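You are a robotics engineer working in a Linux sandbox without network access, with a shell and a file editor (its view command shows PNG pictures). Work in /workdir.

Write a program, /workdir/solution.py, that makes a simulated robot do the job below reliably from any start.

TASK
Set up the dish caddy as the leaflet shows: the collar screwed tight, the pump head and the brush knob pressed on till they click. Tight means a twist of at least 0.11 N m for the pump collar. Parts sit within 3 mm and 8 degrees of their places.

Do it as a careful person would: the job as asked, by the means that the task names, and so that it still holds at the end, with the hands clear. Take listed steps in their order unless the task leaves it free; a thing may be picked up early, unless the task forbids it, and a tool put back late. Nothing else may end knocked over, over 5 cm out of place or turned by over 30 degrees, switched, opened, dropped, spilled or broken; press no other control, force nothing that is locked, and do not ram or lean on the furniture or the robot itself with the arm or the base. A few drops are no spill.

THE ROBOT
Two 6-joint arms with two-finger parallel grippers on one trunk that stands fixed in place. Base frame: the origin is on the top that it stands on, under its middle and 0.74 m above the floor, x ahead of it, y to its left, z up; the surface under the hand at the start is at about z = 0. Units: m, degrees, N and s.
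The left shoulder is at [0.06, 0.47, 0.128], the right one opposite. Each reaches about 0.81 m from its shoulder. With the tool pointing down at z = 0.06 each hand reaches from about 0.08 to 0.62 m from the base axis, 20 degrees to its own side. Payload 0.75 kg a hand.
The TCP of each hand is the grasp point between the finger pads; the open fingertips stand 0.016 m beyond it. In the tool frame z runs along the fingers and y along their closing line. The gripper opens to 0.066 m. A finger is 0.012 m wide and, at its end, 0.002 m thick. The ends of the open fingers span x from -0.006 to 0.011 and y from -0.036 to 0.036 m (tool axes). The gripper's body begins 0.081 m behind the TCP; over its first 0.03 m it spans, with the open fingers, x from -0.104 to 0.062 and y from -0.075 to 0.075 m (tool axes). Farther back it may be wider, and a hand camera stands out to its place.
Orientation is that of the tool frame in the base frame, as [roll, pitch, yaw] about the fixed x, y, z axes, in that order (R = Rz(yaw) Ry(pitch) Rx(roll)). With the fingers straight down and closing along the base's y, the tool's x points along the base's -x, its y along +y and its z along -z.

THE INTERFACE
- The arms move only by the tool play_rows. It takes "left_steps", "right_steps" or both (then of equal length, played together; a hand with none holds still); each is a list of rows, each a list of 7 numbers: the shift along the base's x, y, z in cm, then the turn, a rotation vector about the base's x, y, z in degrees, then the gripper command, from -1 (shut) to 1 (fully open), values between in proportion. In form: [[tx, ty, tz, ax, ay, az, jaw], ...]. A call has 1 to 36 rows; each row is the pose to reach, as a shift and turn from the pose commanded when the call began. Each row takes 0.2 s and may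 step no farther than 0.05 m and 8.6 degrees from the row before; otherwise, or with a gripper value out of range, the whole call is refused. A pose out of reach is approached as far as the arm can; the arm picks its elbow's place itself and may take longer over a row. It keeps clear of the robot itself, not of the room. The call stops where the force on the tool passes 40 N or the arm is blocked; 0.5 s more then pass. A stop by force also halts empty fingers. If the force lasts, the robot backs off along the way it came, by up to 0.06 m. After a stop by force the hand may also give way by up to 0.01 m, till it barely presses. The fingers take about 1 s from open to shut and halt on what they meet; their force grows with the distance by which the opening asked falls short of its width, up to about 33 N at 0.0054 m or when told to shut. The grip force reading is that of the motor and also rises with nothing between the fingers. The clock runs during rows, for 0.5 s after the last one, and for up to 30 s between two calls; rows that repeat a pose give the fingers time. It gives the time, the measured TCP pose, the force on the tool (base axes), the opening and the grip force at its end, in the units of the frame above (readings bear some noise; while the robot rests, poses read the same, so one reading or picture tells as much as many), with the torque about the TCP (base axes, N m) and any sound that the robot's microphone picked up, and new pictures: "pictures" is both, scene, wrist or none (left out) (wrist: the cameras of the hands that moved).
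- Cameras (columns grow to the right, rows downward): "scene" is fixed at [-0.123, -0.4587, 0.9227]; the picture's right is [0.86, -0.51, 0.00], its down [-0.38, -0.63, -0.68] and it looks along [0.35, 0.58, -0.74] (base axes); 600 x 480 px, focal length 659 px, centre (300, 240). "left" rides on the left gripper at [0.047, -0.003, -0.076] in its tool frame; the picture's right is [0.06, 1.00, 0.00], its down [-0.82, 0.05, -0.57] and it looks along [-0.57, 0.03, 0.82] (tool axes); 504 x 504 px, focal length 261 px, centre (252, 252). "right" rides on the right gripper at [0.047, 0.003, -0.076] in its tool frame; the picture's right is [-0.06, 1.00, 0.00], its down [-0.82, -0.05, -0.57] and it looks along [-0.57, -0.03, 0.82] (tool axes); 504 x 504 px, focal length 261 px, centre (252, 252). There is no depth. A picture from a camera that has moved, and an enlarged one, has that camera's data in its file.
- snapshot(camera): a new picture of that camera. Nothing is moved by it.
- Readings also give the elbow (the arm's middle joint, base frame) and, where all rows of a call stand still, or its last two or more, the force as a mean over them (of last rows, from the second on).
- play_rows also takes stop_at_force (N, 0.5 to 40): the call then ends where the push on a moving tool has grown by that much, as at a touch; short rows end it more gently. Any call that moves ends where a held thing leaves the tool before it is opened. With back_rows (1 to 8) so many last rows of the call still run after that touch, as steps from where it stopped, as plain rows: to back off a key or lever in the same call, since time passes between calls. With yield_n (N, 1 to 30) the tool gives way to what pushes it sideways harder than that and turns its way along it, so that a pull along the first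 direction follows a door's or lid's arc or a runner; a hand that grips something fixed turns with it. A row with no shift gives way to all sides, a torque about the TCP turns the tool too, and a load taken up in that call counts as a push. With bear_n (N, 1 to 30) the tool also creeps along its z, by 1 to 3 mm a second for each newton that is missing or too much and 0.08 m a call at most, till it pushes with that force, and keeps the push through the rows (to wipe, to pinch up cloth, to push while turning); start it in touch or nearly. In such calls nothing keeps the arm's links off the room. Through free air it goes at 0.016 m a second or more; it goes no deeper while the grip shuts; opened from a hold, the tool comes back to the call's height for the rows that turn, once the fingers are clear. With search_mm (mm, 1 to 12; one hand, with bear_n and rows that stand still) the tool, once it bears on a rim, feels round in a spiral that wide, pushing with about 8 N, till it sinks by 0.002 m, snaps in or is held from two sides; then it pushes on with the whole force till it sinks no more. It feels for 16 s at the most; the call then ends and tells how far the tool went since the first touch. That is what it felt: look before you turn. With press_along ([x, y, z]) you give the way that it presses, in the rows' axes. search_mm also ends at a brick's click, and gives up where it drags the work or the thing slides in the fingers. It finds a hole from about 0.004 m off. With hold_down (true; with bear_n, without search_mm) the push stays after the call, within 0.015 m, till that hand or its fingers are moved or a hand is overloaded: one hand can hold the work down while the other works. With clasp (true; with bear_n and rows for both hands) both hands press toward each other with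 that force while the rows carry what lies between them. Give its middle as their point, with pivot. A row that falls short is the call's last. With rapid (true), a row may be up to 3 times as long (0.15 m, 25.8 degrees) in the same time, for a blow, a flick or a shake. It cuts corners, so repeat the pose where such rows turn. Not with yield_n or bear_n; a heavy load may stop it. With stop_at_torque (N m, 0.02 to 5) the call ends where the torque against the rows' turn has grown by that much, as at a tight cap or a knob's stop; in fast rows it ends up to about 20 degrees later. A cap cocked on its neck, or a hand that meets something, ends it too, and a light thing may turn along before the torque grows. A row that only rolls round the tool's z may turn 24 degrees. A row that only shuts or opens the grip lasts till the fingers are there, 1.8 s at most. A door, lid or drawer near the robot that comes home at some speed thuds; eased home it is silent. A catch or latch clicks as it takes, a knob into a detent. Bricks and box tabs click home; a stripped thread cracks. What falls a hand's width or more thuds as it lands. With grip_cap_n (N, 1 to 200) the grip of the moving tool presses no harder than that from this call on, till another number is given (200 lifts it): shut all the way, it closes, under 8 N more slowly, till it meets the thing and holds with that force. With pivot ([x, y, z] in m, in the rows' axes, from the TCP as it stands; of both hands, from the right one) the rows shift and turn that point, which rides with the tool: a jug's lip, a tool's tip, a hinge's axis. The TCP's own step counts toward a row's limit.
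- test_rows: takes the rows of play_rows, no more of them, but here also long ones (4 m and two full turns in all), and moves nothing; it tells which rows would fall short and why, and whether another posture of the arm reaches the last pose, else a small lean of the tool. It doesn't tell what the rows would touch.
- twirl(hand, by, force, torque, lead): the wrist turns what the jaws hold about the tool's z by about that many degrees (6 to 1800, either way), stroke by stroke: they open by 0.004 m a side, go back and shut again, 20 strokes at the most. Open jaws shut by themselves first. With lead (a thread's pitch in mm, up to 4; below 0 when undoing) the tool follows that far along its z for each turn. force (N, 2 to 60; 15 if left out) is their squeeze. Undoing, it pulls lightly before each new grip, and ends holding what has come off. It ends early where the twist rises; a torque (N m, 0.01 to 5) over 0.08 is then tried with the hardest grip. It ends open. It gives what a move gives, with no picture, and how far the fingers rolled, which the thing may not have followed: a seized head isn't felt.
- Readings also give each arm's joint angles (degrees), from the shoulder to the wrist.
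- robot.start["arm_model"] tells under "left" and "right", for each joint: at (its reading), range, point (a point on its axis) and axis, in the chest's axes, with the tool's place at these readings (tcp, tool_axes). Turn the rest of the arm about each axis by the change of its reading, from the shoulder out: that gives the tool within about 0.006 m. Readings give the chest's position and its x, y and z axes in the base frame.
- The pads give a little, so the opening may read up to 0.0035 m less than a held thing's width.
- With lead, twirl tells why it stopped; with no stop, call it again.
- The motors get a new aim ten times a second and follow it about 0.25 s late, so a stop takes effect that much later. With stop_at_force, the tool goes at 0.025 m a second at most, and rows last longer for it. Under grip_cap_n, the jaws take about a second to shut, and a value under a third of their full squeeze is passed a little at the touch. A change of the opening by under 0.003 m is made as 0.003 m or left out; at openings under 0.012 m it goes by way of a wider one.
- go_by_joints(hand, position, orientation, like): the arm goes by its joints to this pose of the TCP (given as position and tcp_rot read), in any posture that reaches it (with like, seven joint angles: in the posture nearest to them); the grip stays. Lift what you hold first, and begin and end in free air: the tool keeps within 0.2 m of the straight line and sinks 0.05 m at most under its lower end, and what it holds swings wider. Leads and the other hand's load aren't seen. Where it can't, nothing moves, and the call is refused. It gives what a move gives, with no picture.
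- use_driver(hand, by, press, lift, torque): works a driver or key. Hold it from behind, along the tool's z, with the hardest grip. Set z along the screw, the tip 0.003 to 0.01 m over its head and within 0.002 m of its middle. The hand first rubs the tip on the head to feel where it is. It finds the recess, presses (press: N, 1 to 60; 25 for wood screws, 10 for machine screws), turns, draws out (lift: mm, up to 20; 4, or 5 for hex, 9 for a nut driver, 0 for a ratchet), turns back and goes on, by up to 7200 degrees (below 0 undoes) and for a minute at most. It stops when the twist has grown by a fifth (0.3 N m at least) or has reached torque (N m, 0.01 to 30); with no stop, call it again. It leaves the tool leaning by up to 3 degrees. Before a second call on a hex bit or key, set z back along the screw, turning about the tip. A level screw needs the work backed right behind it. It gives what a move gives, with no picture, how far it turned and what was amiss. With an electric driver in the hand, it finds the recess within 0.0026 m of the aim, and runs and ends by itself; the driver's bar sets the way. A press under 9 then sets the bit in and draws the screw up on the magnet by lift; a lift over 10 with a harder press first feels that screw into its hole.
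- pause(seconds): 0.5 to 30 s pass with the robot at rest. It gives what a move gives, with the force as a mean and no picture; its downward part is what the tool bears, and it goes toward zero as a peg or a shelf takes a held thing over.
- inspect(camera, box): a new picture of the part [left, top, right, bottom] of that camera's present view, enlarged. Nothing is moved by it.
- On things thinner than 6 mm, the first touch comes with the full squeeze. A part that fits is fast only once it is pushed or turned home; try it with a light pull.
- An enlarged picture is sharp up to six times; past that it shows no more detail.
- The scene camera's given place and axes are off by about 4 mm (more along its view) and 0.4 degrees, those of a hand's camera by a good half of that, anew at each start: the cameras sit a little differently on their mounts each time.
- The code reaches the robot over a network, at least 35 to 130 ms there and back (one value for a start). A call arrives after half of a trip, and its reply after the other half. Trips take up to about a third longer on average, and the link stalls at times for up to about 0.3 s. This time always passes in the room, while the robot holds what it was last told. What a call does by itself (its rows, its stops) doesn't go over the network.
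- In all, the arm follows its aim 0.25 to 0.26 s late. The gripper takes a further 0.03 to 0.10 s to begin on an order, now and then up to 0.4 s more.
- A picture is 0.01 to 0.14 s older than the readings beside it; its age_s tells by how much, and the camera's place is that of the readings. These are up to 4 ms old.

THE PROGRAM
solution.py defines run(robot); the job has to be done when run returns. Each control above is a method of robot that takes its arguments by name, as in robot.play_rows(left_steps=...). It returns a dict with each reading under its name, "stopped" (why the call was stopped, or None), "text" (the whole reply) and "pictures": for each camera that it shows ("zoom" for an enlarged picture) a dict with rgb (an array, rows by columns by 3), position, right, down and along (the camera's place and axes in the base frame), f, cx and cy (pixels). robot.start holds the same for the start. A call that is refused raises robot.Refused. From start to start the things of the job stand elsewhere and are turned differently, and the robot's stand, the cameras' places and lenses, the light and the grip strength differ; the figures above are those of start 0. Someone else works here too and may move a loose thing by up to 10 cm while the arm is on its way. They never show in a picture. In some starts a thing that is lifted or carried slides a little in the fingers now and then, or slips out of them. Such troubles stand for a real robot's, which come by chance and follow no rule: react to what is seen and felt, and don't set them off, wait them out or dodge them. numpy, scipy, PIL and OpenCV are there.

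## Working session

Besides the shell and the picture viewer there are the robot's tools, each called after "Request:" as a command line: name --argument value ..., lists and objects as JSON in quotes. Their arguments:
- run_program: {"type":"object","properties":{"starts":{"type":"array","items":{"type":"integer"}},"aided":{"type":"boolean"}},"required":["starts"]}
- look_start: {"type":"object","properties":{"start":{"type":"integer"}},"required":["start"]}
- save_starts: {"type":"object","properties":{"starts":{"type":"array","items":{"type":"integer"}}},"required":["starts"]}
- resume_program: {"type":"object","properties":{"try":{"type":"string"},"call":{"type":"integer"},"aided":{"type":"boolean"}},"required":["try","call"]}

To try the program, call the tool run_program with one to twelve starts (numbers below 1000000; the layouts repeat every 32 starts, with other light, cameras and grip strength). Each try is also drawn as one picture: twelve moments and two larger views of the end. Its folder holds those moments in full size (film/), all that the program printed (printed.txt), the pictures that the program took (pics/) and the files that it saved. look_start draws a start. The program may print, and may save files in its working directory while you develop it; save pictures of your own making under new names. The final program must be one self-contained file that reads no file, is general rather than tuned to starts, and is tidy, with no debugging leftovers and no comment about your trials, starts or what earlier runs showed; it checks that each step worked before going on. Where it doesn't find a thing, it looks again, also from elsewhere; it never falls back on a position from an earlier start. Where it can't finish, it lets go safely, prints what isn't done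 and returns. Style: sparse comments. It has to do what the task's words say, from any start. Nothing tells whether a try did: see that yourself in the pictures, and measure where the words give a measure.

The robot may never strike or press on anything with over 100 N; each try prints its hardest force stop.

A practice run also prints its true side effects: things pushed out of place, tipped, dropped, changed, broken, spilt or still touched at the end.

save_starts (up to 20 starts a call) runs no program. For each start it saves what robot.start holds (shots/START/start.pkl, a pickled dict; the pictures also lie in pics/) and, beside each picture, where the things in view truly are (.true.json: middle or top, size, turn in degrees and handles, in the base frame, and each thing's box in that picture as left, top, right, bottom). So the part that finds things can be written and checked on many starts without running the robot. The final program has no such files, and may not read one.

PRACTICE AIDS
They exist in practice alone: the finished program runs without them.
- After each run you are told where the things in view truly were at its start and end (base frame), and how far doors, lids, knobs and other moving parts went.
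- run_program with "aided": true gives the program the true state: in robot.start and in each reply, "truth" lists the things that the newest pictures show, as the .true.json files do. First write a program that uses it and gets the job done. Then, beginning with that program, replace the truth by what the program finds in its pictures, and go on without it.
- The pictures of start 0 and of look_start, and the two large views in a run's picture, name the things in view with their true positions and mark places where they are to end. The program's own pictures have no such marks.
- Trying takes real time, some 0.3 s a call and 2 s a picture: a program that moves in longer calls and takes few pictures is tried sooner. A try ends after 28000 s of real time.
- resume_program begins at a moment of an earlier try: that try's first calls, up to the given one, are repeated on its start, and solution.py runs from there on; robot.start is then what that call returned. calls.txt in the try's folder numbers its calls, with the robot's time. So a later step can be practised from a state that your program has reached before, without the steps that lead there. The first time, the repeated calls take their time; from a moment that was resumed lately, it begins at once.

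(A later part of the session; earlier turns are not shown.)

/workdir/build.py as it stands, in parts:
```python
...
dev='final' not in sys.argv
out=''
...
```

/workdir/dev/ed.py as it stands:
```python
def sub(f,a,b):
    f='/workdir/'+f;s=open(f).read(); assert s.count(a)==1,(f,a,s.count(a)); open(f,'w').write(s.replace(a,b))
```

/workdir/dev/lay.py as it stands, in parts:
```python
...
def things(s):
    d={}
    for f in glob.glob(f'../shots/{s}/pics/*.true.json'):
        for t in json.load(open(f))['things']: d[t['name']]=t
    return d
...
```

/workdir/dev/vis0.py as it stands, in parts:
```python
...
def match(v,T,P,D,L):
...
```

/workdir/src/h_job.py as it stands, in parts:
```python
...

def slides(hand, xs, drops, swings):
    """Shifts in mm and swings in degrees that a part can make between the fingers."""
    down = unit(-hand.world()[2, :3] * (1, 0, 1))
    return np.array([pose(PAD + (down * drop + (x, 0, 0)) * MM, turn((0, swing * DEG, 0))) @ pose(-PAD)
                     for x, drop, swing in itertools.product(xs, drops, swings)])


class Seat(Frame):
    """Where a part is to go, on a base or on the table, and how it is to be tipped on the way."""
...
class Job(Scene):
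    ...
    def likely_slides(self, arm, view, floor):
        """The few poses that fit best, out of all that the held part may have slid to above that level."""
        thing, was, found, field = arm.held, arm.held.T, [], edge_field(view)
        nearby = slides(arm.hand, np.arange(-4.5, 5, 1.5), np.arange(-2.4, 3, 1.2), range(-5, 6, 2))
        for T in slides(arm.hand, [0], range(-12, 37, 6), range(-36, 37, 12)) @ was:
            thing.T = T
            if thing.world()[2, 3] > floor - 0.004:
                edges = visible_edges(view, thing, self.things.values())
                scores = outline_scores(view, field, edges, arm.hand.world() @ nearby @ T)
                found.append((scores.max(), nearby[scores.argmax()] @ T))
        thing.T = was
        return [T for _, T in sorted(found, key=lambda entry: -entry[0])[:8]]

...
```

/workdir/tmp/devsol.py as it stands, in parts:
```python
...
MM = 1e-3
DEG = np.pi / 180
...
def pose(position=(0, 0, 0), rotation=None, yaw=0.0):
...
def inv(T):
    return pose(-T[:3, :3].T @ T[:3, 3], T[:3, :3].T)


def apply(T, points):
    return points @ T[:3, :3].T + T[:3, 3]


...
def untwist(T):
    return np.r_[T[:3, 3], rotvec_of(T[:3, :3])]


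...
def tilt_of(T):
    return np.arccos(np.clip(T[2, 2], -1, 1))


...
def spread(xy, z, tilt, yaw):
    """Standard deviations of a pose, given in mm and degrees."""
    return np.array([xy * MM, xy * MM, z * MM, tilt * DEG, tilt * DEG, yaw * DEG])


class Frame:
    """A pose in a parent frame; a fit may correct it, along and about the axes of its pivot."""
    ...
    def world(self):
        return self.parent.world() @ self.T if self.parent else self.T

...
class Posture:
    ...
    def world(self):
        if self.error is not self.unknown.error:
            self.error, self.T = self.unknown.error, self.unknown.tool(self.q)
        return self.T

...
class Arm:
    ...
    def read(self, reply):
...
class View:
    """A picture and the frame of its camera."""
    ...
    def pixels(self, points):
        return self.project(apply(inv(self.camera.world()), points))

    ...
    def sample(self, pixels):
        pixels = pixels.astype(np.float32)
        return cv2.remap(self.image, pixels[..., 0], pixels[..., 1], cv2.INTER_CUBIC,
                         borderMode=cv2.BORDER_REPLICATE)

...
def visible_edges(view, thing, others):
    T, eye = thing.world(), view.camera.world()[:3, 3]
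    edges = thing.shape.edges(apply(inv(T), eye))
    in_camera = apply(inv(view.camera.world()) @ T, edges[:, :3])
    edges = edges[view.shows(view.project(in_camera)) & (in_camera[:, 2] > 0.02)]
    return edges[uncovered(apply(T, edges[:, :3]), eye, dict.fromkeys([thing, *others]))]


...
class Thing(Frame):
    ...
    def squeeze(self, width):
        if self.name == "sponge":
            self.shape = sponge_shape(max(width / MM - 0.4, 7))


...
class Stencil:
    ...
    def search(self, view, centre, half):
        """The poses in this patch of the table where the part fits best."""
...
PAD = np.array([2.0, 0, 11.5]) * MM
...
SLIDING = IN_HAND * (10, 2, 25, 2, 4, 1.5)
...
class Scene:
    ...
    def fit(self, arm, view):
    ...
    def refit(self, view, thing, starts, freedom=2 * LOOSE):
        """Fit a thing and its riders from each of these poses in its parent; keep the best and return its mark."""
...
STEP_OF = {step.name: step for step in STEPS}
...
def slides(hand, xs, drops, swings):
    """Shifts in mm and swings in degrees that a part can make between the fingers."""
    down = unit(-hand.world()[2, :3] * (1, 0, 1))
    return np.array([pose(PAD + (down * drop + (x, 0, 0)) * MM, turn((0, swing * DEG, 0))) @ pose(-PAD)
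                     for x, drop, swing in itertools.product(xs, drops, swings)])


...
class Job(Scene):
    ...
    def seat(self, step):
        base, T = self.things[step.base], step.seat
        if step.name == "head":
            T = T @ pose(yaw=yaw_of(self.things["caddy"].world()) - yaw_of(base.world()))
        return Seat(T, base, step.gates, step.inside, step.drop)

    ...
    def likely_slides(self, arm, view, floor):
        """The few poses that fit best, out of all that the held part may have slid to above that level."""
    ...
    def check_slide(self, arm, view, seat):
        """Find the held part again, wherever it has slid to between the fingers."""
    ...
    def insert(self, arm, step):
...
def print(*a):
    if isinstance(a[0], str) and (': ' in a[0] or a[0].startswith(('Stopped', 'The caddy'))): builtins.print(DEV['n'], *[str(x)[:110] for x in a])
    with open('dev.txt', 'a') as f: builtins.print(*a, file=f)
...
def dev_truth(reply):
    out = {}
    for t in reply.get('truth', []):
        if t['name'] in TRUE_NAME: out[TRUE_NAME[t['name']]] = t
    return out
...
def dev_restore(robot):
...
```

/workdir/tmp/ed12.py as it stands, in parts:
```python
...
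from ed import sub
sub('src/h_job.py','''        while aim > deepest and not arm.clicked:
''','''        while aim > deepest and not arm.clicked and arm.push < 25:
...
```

View /workdir/tmp/m.png

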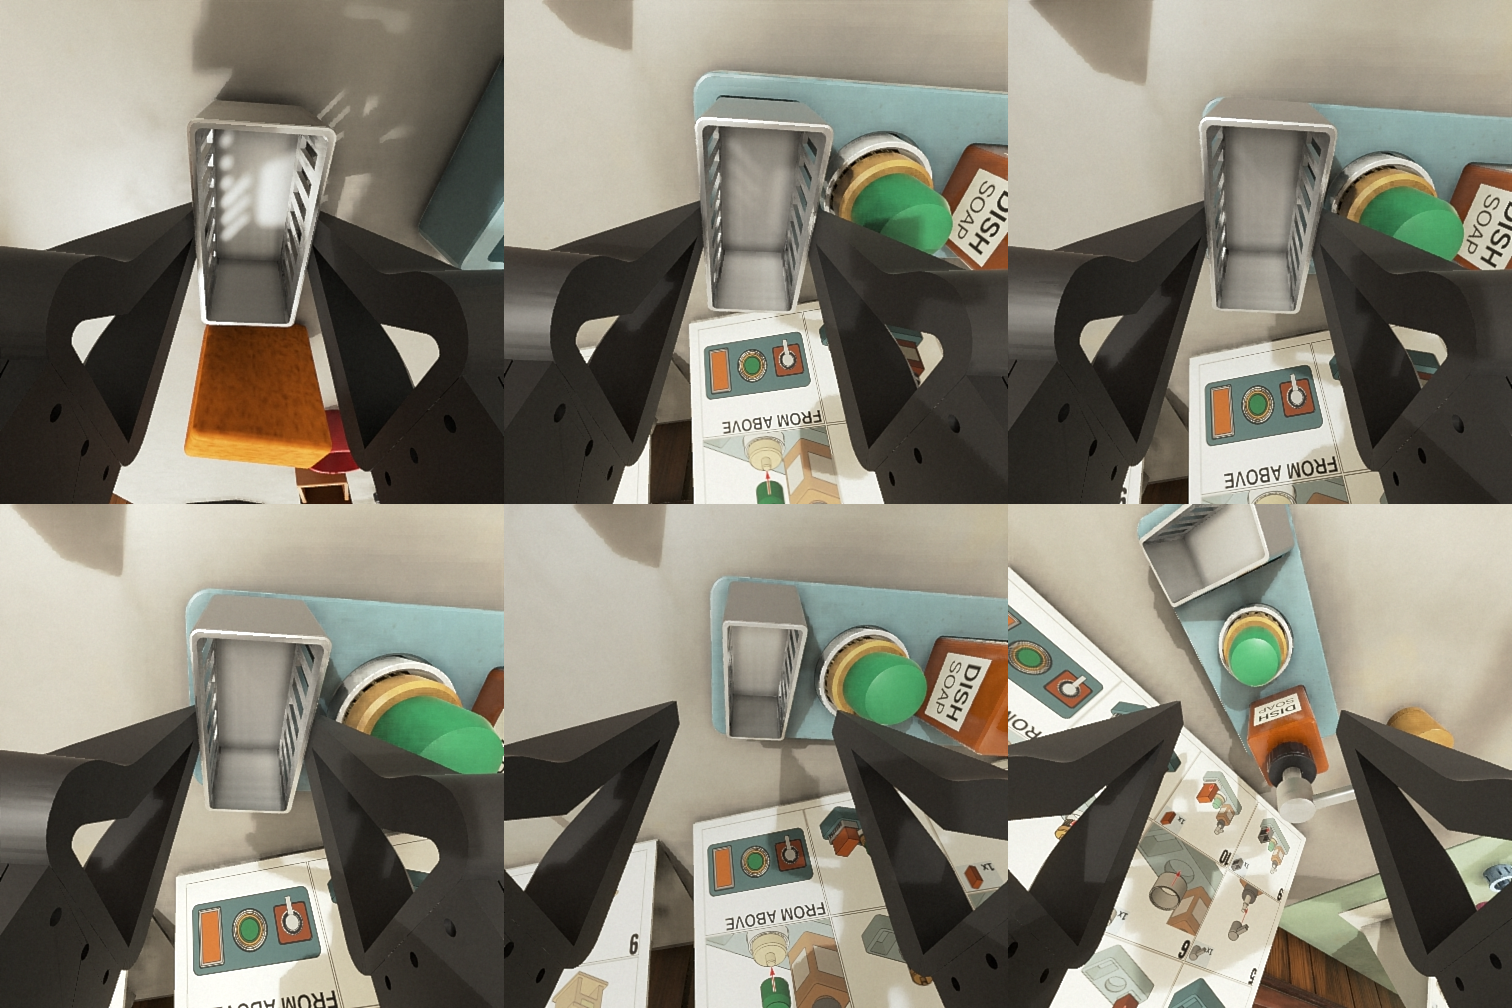

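```bash
cd /workdir && python3 build.py && mv solution.py tmp/devsol.py && cp tmp/final_v11.py solution.py; grep -n "def judge" -A22 src/e_detect.py; grep -n "def edge_field" -A26 src/e_detect.py; cat > dev/rp.py <<'E'
import sys,builtins,pickle,json,glob,base64,os;sys.path.insert(0,'/workdir/tmp')
import devsol as s
from devsol import *
os.chdir('/workdir/tmp')
s.print=lambda *a:None
LOGS={}
def load(run):
    if run not in LOGS:
        L=pickle.load(open(f'/workdir/runs/{run}/log.pkl','rb'))
        c=[i for i,(n,kw,r) in enumerate(L['calls']) if r.get('pictures') and i]
        p=sorted({int(os.path.basename(f)[:3]) for f in glob.glob(f'/workdir/runs/{run}/pics/*.png')})[1:]
        L['pic']=dict(zip(c,p)) if len(c)==len(p) else None;LOGS.clear();LOGS[run]=L
    return LOGS[run]
def picture(run,n,side='left'):
    L=load(run);p=dict(L['calls'][n][2]['pictures'][side]);p['rgb']=cv2.imread(f"/workdir/runs/{run}/pics/{L['pic'][n]:03d}_{side}.png")[...,::-1].copy();return p
def at(run,n):
    """The job just before the fit of the picture of call n."""
    L=load(run);s.RESUME=base64.b64encode(pickle.dumps((L['calls'][0][2],L['states'][n-1],n)))
    class R: start={**L['calls'][0][2],**L['calls'][n][2]}; Refused=Exception
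    job=s.dev_restore(R);arm=job.left
    if arm.held: arm.held.home=L['states'][n-1]['homes'][arm.held.name];arm.held.squeeze(arm.width)
    return job,arm,View(picture(run,n),Frame(arm.mount,arm.hand),arm.width)
def draw(view,job,things,k=2):
    im=cv2.resize(view.rgb[...,::-1],None,fx=k,fy=k,interpolation=cv2.INTER_CUBIC)
    for t in things:
        e=visible_edges(view,t,job.things.values())
        for x,y in (view.pixels(apply(t.world(),e[:,:3]))+.5)*k-.5: cv2.circle(im,(int(round(x)),int(round(y))),1,(0,0,255),-1)
    return im
E
cat > dev/t47.py <<'E'
from rp import *
job,arm,v=at('054_start394',556);job.fit(arm,v);t=arm.held;was=t.T;seat=job.seat(STEP_OF['basket'])
d=lambda T:(untwist(inv(pose(PAD))@T@inv(was)@pose(PAD))/spread(1,1,1,1)).round(1)
st=job.likely_slides(arm,v,seat.world()[2,3]);ims=[]
for T in st:
    m=job.refit(v,t,[T],SLIDING);builtins.print(d(T),round(m,2),d(t.T))
for z in (4,5,6,7,8,9):
    T=slides(arm.hand,[0],[z],[0])[0]@was;m=job.refit(v,t,[T],SLIDING);builtins.print(z,round(m,2),d(t.T))
    if z==7: ims.append(draw(v,job,[t])[100:700,300:750])
t.T=slides(arm.hand,[0],[7],[0])[0]@was;ims.append(draw(v,job,[t])[100:700,300:750])
t.T=was;job.check_slide(arm,v,seat);ims.append(draw(v,job,[t])[100:700,300:750])
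cv2.imwrite('/workdir/tmp/m.png',np.hstack(ims))
E
cd dev && python3 t47.py
```

```text
99:def judge(view, thing, others):
100-    """Fit a supposed thing to the picture; returns how well it agrees and how much of it shows."""
101-    stencil = stencil_of(thing.part)
102-    seen = stencil.colour_fit(view, thing.world())[1]
103-    if seen < 0.3:
104-        return 0.0, 0.0
105-    edges = visible_edges(view, thing, others)
106-    if len(edges) < 12:
107-        return 0.0, 0.0
108-    size = view.f * 0.004 / np.linalg.norm(thing.world()[:3, 3] - view.camera.world()[:3, 3])
109-    matches = refine([(view, thing, edges)], {thing: (thing.T, spread(4, 2, 0.5, 6))},
110-                     (size + 1.5, size / 2 + 1.5, 2))
111-    return mark_of(matches) * np.sqrt(stencil.colour_fit(view, thing.world(), others)[0]), seen
80:def edge_field(view):
81-    """The picture's edge directions as complex numbers, spread out over some pixels."""
82-    cos, sin = (cv2.GaussianBlur(field, (0, 0), 1.5) for field in edge_directions(view.image, view.clear))
83-    return cos + 1j * sin
84-
85-
86-def outline_scores(view, field, edges, poses):
87-    """How well these edge samples follow the picture's edge directions, at each of many poses."""
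88-    T = np.swapaxes(inv(view.camera.world()) @ poses, 1, 2)
89-    pixels, beyond = (view.project((edges[:, :3] + edges[:, 3:6] * step) @ T[:, :3, :3] + T[:, 3:, :3])
90-                      for step in (0, 1e-4))
91-    x, y = np.moveaxis(np.clip(pixels + 0.5, 0, np.array(field.shape[::-1]) - 1).astype(int), -1, 0)
92-    along = unit(beyond - pixels) @ (1, -1j)
93-    return -(field[y, x] * along ** 2).real @ edges[:, 6] / np.sqrt(edges[:, 6].sum() + 1)
94-
95-
96-stencil_of = functools.lru_cache(maxsize=None)(Stencil)
97-
98-
99-def judge(view, thing, others):
100-    """Fit a supposed thing to the picture; returns how well it agrees and how much of it shows."""
101-    stencil = stencil_of(thing.part)
102-    seen = stencil.colour_fit(view, thing.world())[1]
103-    if seen < 0.3:
104-        return 0.0, 0.0
105-    edges = visible_edges(view, thing, others)
106-    if len(edges) < 12:
[-3.9  0.  10.8  0.  -5.   0. ] 0.56 [-4.9  0.  12.6 -0.1 -7.9  0.5]
[ 0.4  0.   4.8 -0.   3.   0. ] 0.41 [ 0.3 -0.   5.1 -0.8  2.3  0.2]
[-5.8  0.  15.6  0.  -5.   0. ] 0.45 [-5.5 -0.3 13.8  1.4 -6.8  0.1]
[ 1.5  0.   2.4 -0.   5.   0. ] 0.44 [ 1.1  0.2  3.6 -2.1  3.8  0.5]
[-7.1  0.  33.5  0.  -5.   0. ] 0.42 [-7.8 -0.2 33.3  0.6 -8.  -0. ]
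[-3.3  0.  10.7  0.  -7.   0. ] 0.59 [-5.  -0.  12.9 -0.1 -8.   0.1]
[-6.7  0.  28.7  0.  -5.   0. ] 0.44 [-7.3 -0.1 29.9  0.8 -7.9  0.4]
[-3.8  0.   8.4  0.  -7.   0. ] 0.55 [-4.4  0.5  9.1 -0.  -8.   0.3]
4 0.46 [-0.1 -0.4  3.7 -0.1  1.   0.2]
5 0.46 [-0.3 -0.   4.9  0.7  1.1 -0.4]
6 0.39 [ 0.2  0.2  6.2  1.  -0.3 -0.3]
7 0.38 [ 0.   0.2  7.   0.9 -0.4 -0.9]
8 0.52 [-0.1 -0.4  8.6  0.5 -0.1  0.4]
9 0.53 [ 0.2 -0.4  9.3  0.8 -0.9  0.7]
```

View /workdir/tmp/m.png

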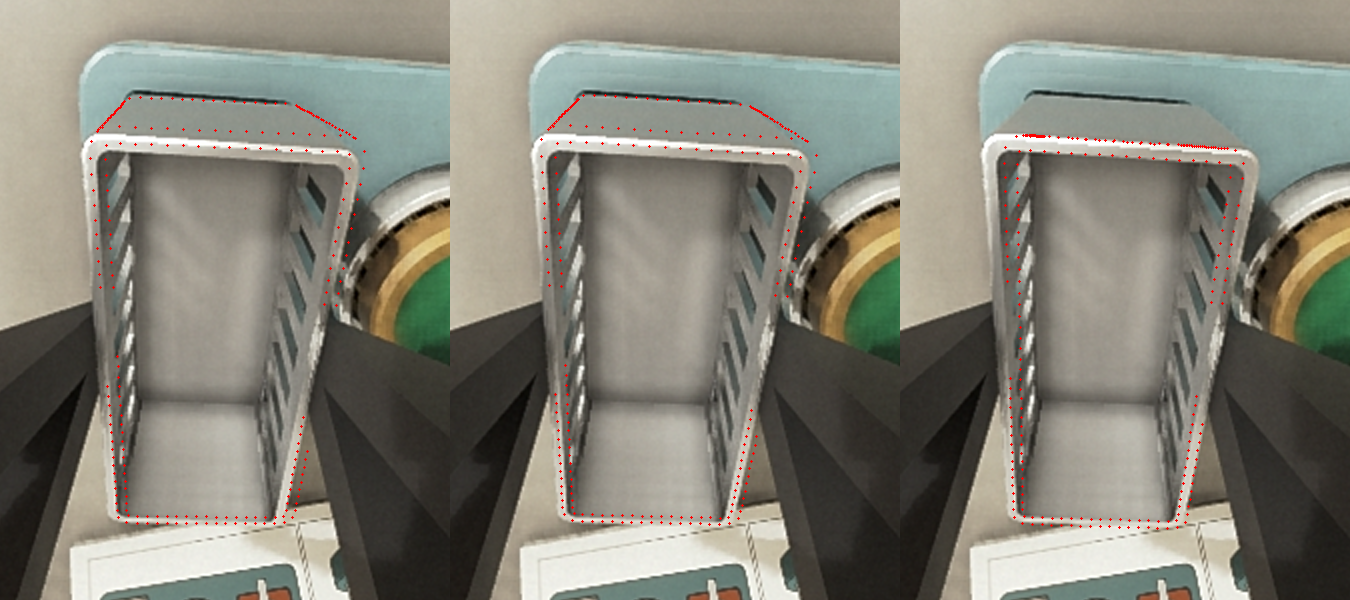

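```bash
cd /workdir && cat > dev/t48.py <<'E'
from rp import *
import re,random,time
cases=[]
for f in sorted(glob.glob('/workdir/runs/0[3-5]*/dev.txt')):
    run=f.split('/')[-2]
    if not os.path.exists(f[:-7]+'log.pkl') or int(run[:3])<35: continue
    lines=open(f).read().split('\n')
    for a,b in zip(lines,lines[1:]):
        m=re.match(r'(\d+) slide (\d+) (\d+) ',b);h=re.search(r'held err \[(.*?)\] tilt (\S+)/(\d+)',a)
        if m and h and a.startswith(m[1]+' '):
            e=np.array(h[1].split(),float);big=np.linalg.norm(e)>3.5 or abs(float(h[2])-int(h[3]))>5
            cases.append((run,int(m[1]),big))
random.seed(1);sel=[c for c in cases if c[2]]+random.sample([c for c in cases if not c[2]],int(sys.argv[2]));sel.sort()
k,n_=map(int,sys.argv[3].split('/'));out={};t0=time.time()
for run,n,big in sel[k::n_]:
    L=load(run)
    if not L['pic'] or n-1 not in L['states']: continue
    job,arm,v=at(run,n)
    if not arm.held or (run=='054_start394' and n>600): continue
    job.fit(arm,v);t=arm.held;tr=dev_truth(arm.reply);notes=[];s.dev_note=lambda *a:notes.append(a)
    near=np.linalg.norm((t.world()-job.seat(STEP_OF[t.name]).world())[:2,3])<.03
    job.check_slide(arm,v,job.seat(STEP_OF[t.name]) if near else Seat(np.eye(4)))
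    est=apply(t.world(),np.array([0,0,tr[t.name]['size'][2]/2]))-job.things['caddy'].world()[:3,3]
    e=(est-tr[t.name]['centre']+(*tr['caddy']['centre'][:2],0))/MM
    out[run,n]=(t.name,big,round(np.linalg.norm(e),1),round(tilt_of(t.world())/DEG-tr[t.name]['tilt']),notes[-1][1:3])
pickle.dump(out,open(f'/workdir/tmp/t48_{sys.argv[1]}_{k}.pkl','wb'));builtins.print(len(cases),len(out),round(time.time()-t0))
E
cat > tmp/ed13.py <<'E'
import sys;sys.path.insert(0,'dev')
from ed import sub
sub('src/h_job.py','''def slides(hand, xs, drops, swings):''','''def slides(hand, xs, drops, swings, ys=(0,)):''')
sub('src/h_job.py','''(down * drop + (x, 0, 0)) * MM''','''(down * drop + (x, y, 0)) * MM''')
sub('src/h_job.py','''for x, drop, swing in itertools.product(xs, drops, swings)])''','''for x, y, drop, swing in itertools.product(xs, ys, drops, swings)])''')
sub('src/h_job.py','''np.arange(-2.4, 3, 1.2), range(-5, 6, 2))''','''np.arange(-2.4, 3, 1.2), range(-5, 6, 2), (-1, 0, 1))''')
E
cd dev; (python3 t48.py old 60 0/2 & python3 t48.py old 60 1/2; wait); cd ..; python3 tmp/ed13.py; python3 build.py && mv solution.py tmp/devsol.py && cp tmp/final_v11.py solution.py; cd dev; (python3 t48.py new 60 0/2 & python3 t48.py new 60 1/2; wait)
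cat > cmp48.py <<'E'
import pickle,sys,numpy as np
R=[{**pickle.load(open(f'/workdir/tmp/t48_{v}_0.pkl','rb')),**pickle.load(open(f'/workdir/tmp/t48_{v}_1.pkl','rb'))} for v in sys.argv[1:]]
for k in sorted(R[0]):
    if any(r[k][2]>3 or abs(r[k][3])>3 for r in R): print(k,R[0][k][:2],*[r[k][2:] for r in R])
for r in R: print(len(r),sum(v[1] for v in r.values()),np.mean([v[2] for v in r.values()]).round(2),sum(v[2]>3 or abs(v[3])>3 for v in r.values()))
E
python3 cmp48.py old new
```

```text
770 50 33
770 50 37
770 50 50
770 50 60
('035_start204', 407) ('basket', np.True_) (np.float64(16.3), -89, (69, 78)) (np.float64(16.3), -89, (69, 78))
('035_start204', 418) ('basket', np.True_) (np.float64(15.8), -87, (60, 74)) (np.float64(15.8), -87, (60, 75))
('035_start204', 436) ('basket', True) (np.float64(8.5), -158, (40, 70)) (np.float64(8.5), -158, (40, 73))
('035_start204', 483) ('basket', np.True_) (np.float64(15.7), -85, (73, 89)) (np.float64(15.7), -85, (73, 89))
('035_start204', 491) ('basket', np.True_) (np.float64(15.5), -90, (69, 88)) (np.float64(15.5), -90, (69, 88))
('035_start205', 113) ('pump', False) (np.float64(5.3), 8, (47, 71)) (np.float64(5.3), 8, (47, 71))
('035_start205', 379) ('sponge', np.True_) (np.float64(2.8), 4, (11, 79)) (np.float64(2.8), 4, (11, 79))
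('035_start205', 406) ('sponge', np.True_) (np.float64(28.9), -18, (10, 18)) (np.float64(28.9), -18, (10, 18))
('035_start205', 449) ('sponge', np.True_) (np.float64(41.0), -35, (3, 11)) (np.float64(41.0), -35, (3, 11))
('035_start205', 472) ('sponge', np.True_) (np.float64(46.1), -24, (59, 67)) (np.float64(46.1), -24, (59, 67))
('035_start212', 120) ('collar', True) (np.float64(1.2), -6, (75, 95)) (np.float64(1.2), -6, (75, 95))
('036_start234', 312) ('knob', False) (np.float64(3.6), 4, (60, 69)) (np.float64(3.6), 4, (60, 69))
('045_start338', 113) ('collar', True) (np.float64(0.9), -6, (53, 73)) (np.float64(0.9), -6, (53, 73))
('054_start394', 556) ('basket', np.True_) (np.float64(8.6), 8, (46, 59)) (np.float64(1.4), 0, (46, 82))
('054_start394', 566) ('basket', np.True_) (np.float64(18.3), -11, (38, 57)) (np.float64(0.7), 0, (38, 84))
('054_start397', 486) ('knob', np.True_) (np.float64(3.9), 0, (76, 84)) (np.float64(3.9), 0, (76, 84))
100 40 3.11 16
100 40 2.86 14
```

```bash
cd /workdir && cmp solution.py tmp/final_v11.py && wc -l src/*.py && diff -r src tmp/src_v11 | head -200
```

```text
   256 src/a_geometry.py
   209 src/b_arm.py
   213 src/c_vision.py
   137 src/d_parts.py
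   111 src/e_detect.py
   146 src/f_plan.py
   369 src/g_scene.py
   755 src/h_job.py
  2196 total
diff -r src/h_job.py tmp/src_v11/h_job.py
74c74
< def slides(hand, xs, drops, swings, ys=(0,)):
---
> def slides(hand, xs, drops, swings):
77,78c77,78
<     return np.array([pose(PAD + (down * drop + (x, y, 0)) * MM, turn((0, swing * DEG, 0))) @ pose(-PAD)
<                      for x, y, drop, swing in itertools.product(xs, ys, drops, swings)])
---
>     return np.array([pose(PAD + (down * drop + (x, 0, 0)) * MM, turn((0, swing * DEG, 0))) @ pose(-PAD)
>                      for x, drop, swing in itertools.product(xs, drops, swings)])
282c282
<         nearby = slides(arm.hand, np.arange(-4.5, 5, 1.5), np.arange(-2.4, 3, 1.2), range(-5, 6, 2), (-1, 0, 1))
---
>         nearby = slides(arm.hand, np.arange(-4.5, 5, 1.5), np.arange(-2.4, 3, 1.2), range(-5, 6, 2))
339c339
<         while aim > deepest and not arm.clicked and arm.push < 25:
---
>         while aim > deepest and not arm.clicked:
370,371c370,371
<             resting = self.over(arm, seat, seat.drop if seat.parent else seat.drop + 0.004)
<             if clearance(resting[None], arm.width, self.obstacles(thing))[0] < -MM:
---
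>             resting = self.over(arm, seat, seat.drop)
>             if seat.parent and clearance(resting[None], arm.width, self.obstacles(thing))[0] < -MM:
666,678c666,667
<     def refuges(self, arm):
<         """Places for the held part, however it has slid in the fingers, each as (cost, seat)."""
<         thing, opening = arm.held, arm.hold.ajar
<         for seat in self.rests(arm, thing, thing.part, 1):
<             T = seat.world() @ inv(thing.T)
<             if not seat.parent:
<                 drop = max(0.002 - apply(T, gripper_corners(opening))[:, 2].min(), 0.0)
<                 seat, T = Seat(seat.T, None, [drop + 0.008], drop + 0.012, drop), up(T, drop)
<             stages = [(up(T, height)[None], opening) for height in (0, seat.gates[0] + 0.024)]
<             cost = posture_costs(arm, stages, self.obstacles(thing)) + self.aversion(T[None])
<             yield cost[0] + 3 * np.linalg.norm((T - arm.hand.world())[:2, 3]), seat
< 
<     def set_aside(self, arm):
---
>     def set_aside(self, arm, choice):
>         thing = arm.held
680,682c669,670
<         cost, seat = min(self.refuges(arm), key=lambda refuge: refuge[0], default=(np.inf, None))
<         dev_note("refuge", cost, seat and seat.T[:2, 3] / MM, seat and seat.drop / MM)  #dev
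<         if not np.isfinite(cost):
---
>         seats = self.rests(arm, thing, thing.part, 0)
>         if not seats:
683a672,673
>         seat = seats[choice % len(seats)]
>         seat.T = seat.T @ pose(yaw=yaw_of(inv(seat.world()) @ thing.world()))
689c679
<         for attempt in range(5):
---
>         for choice in range(5):
697,698c687,688
<                 if arm.held and attempt < 3:
<                     return self.set_aside(arm)
---
>                 if arm.held and choice < 3:
>                     return self.set_aside(arm, choice)
707d696
<                 self.mishaps.append(arm.hand.world())
```

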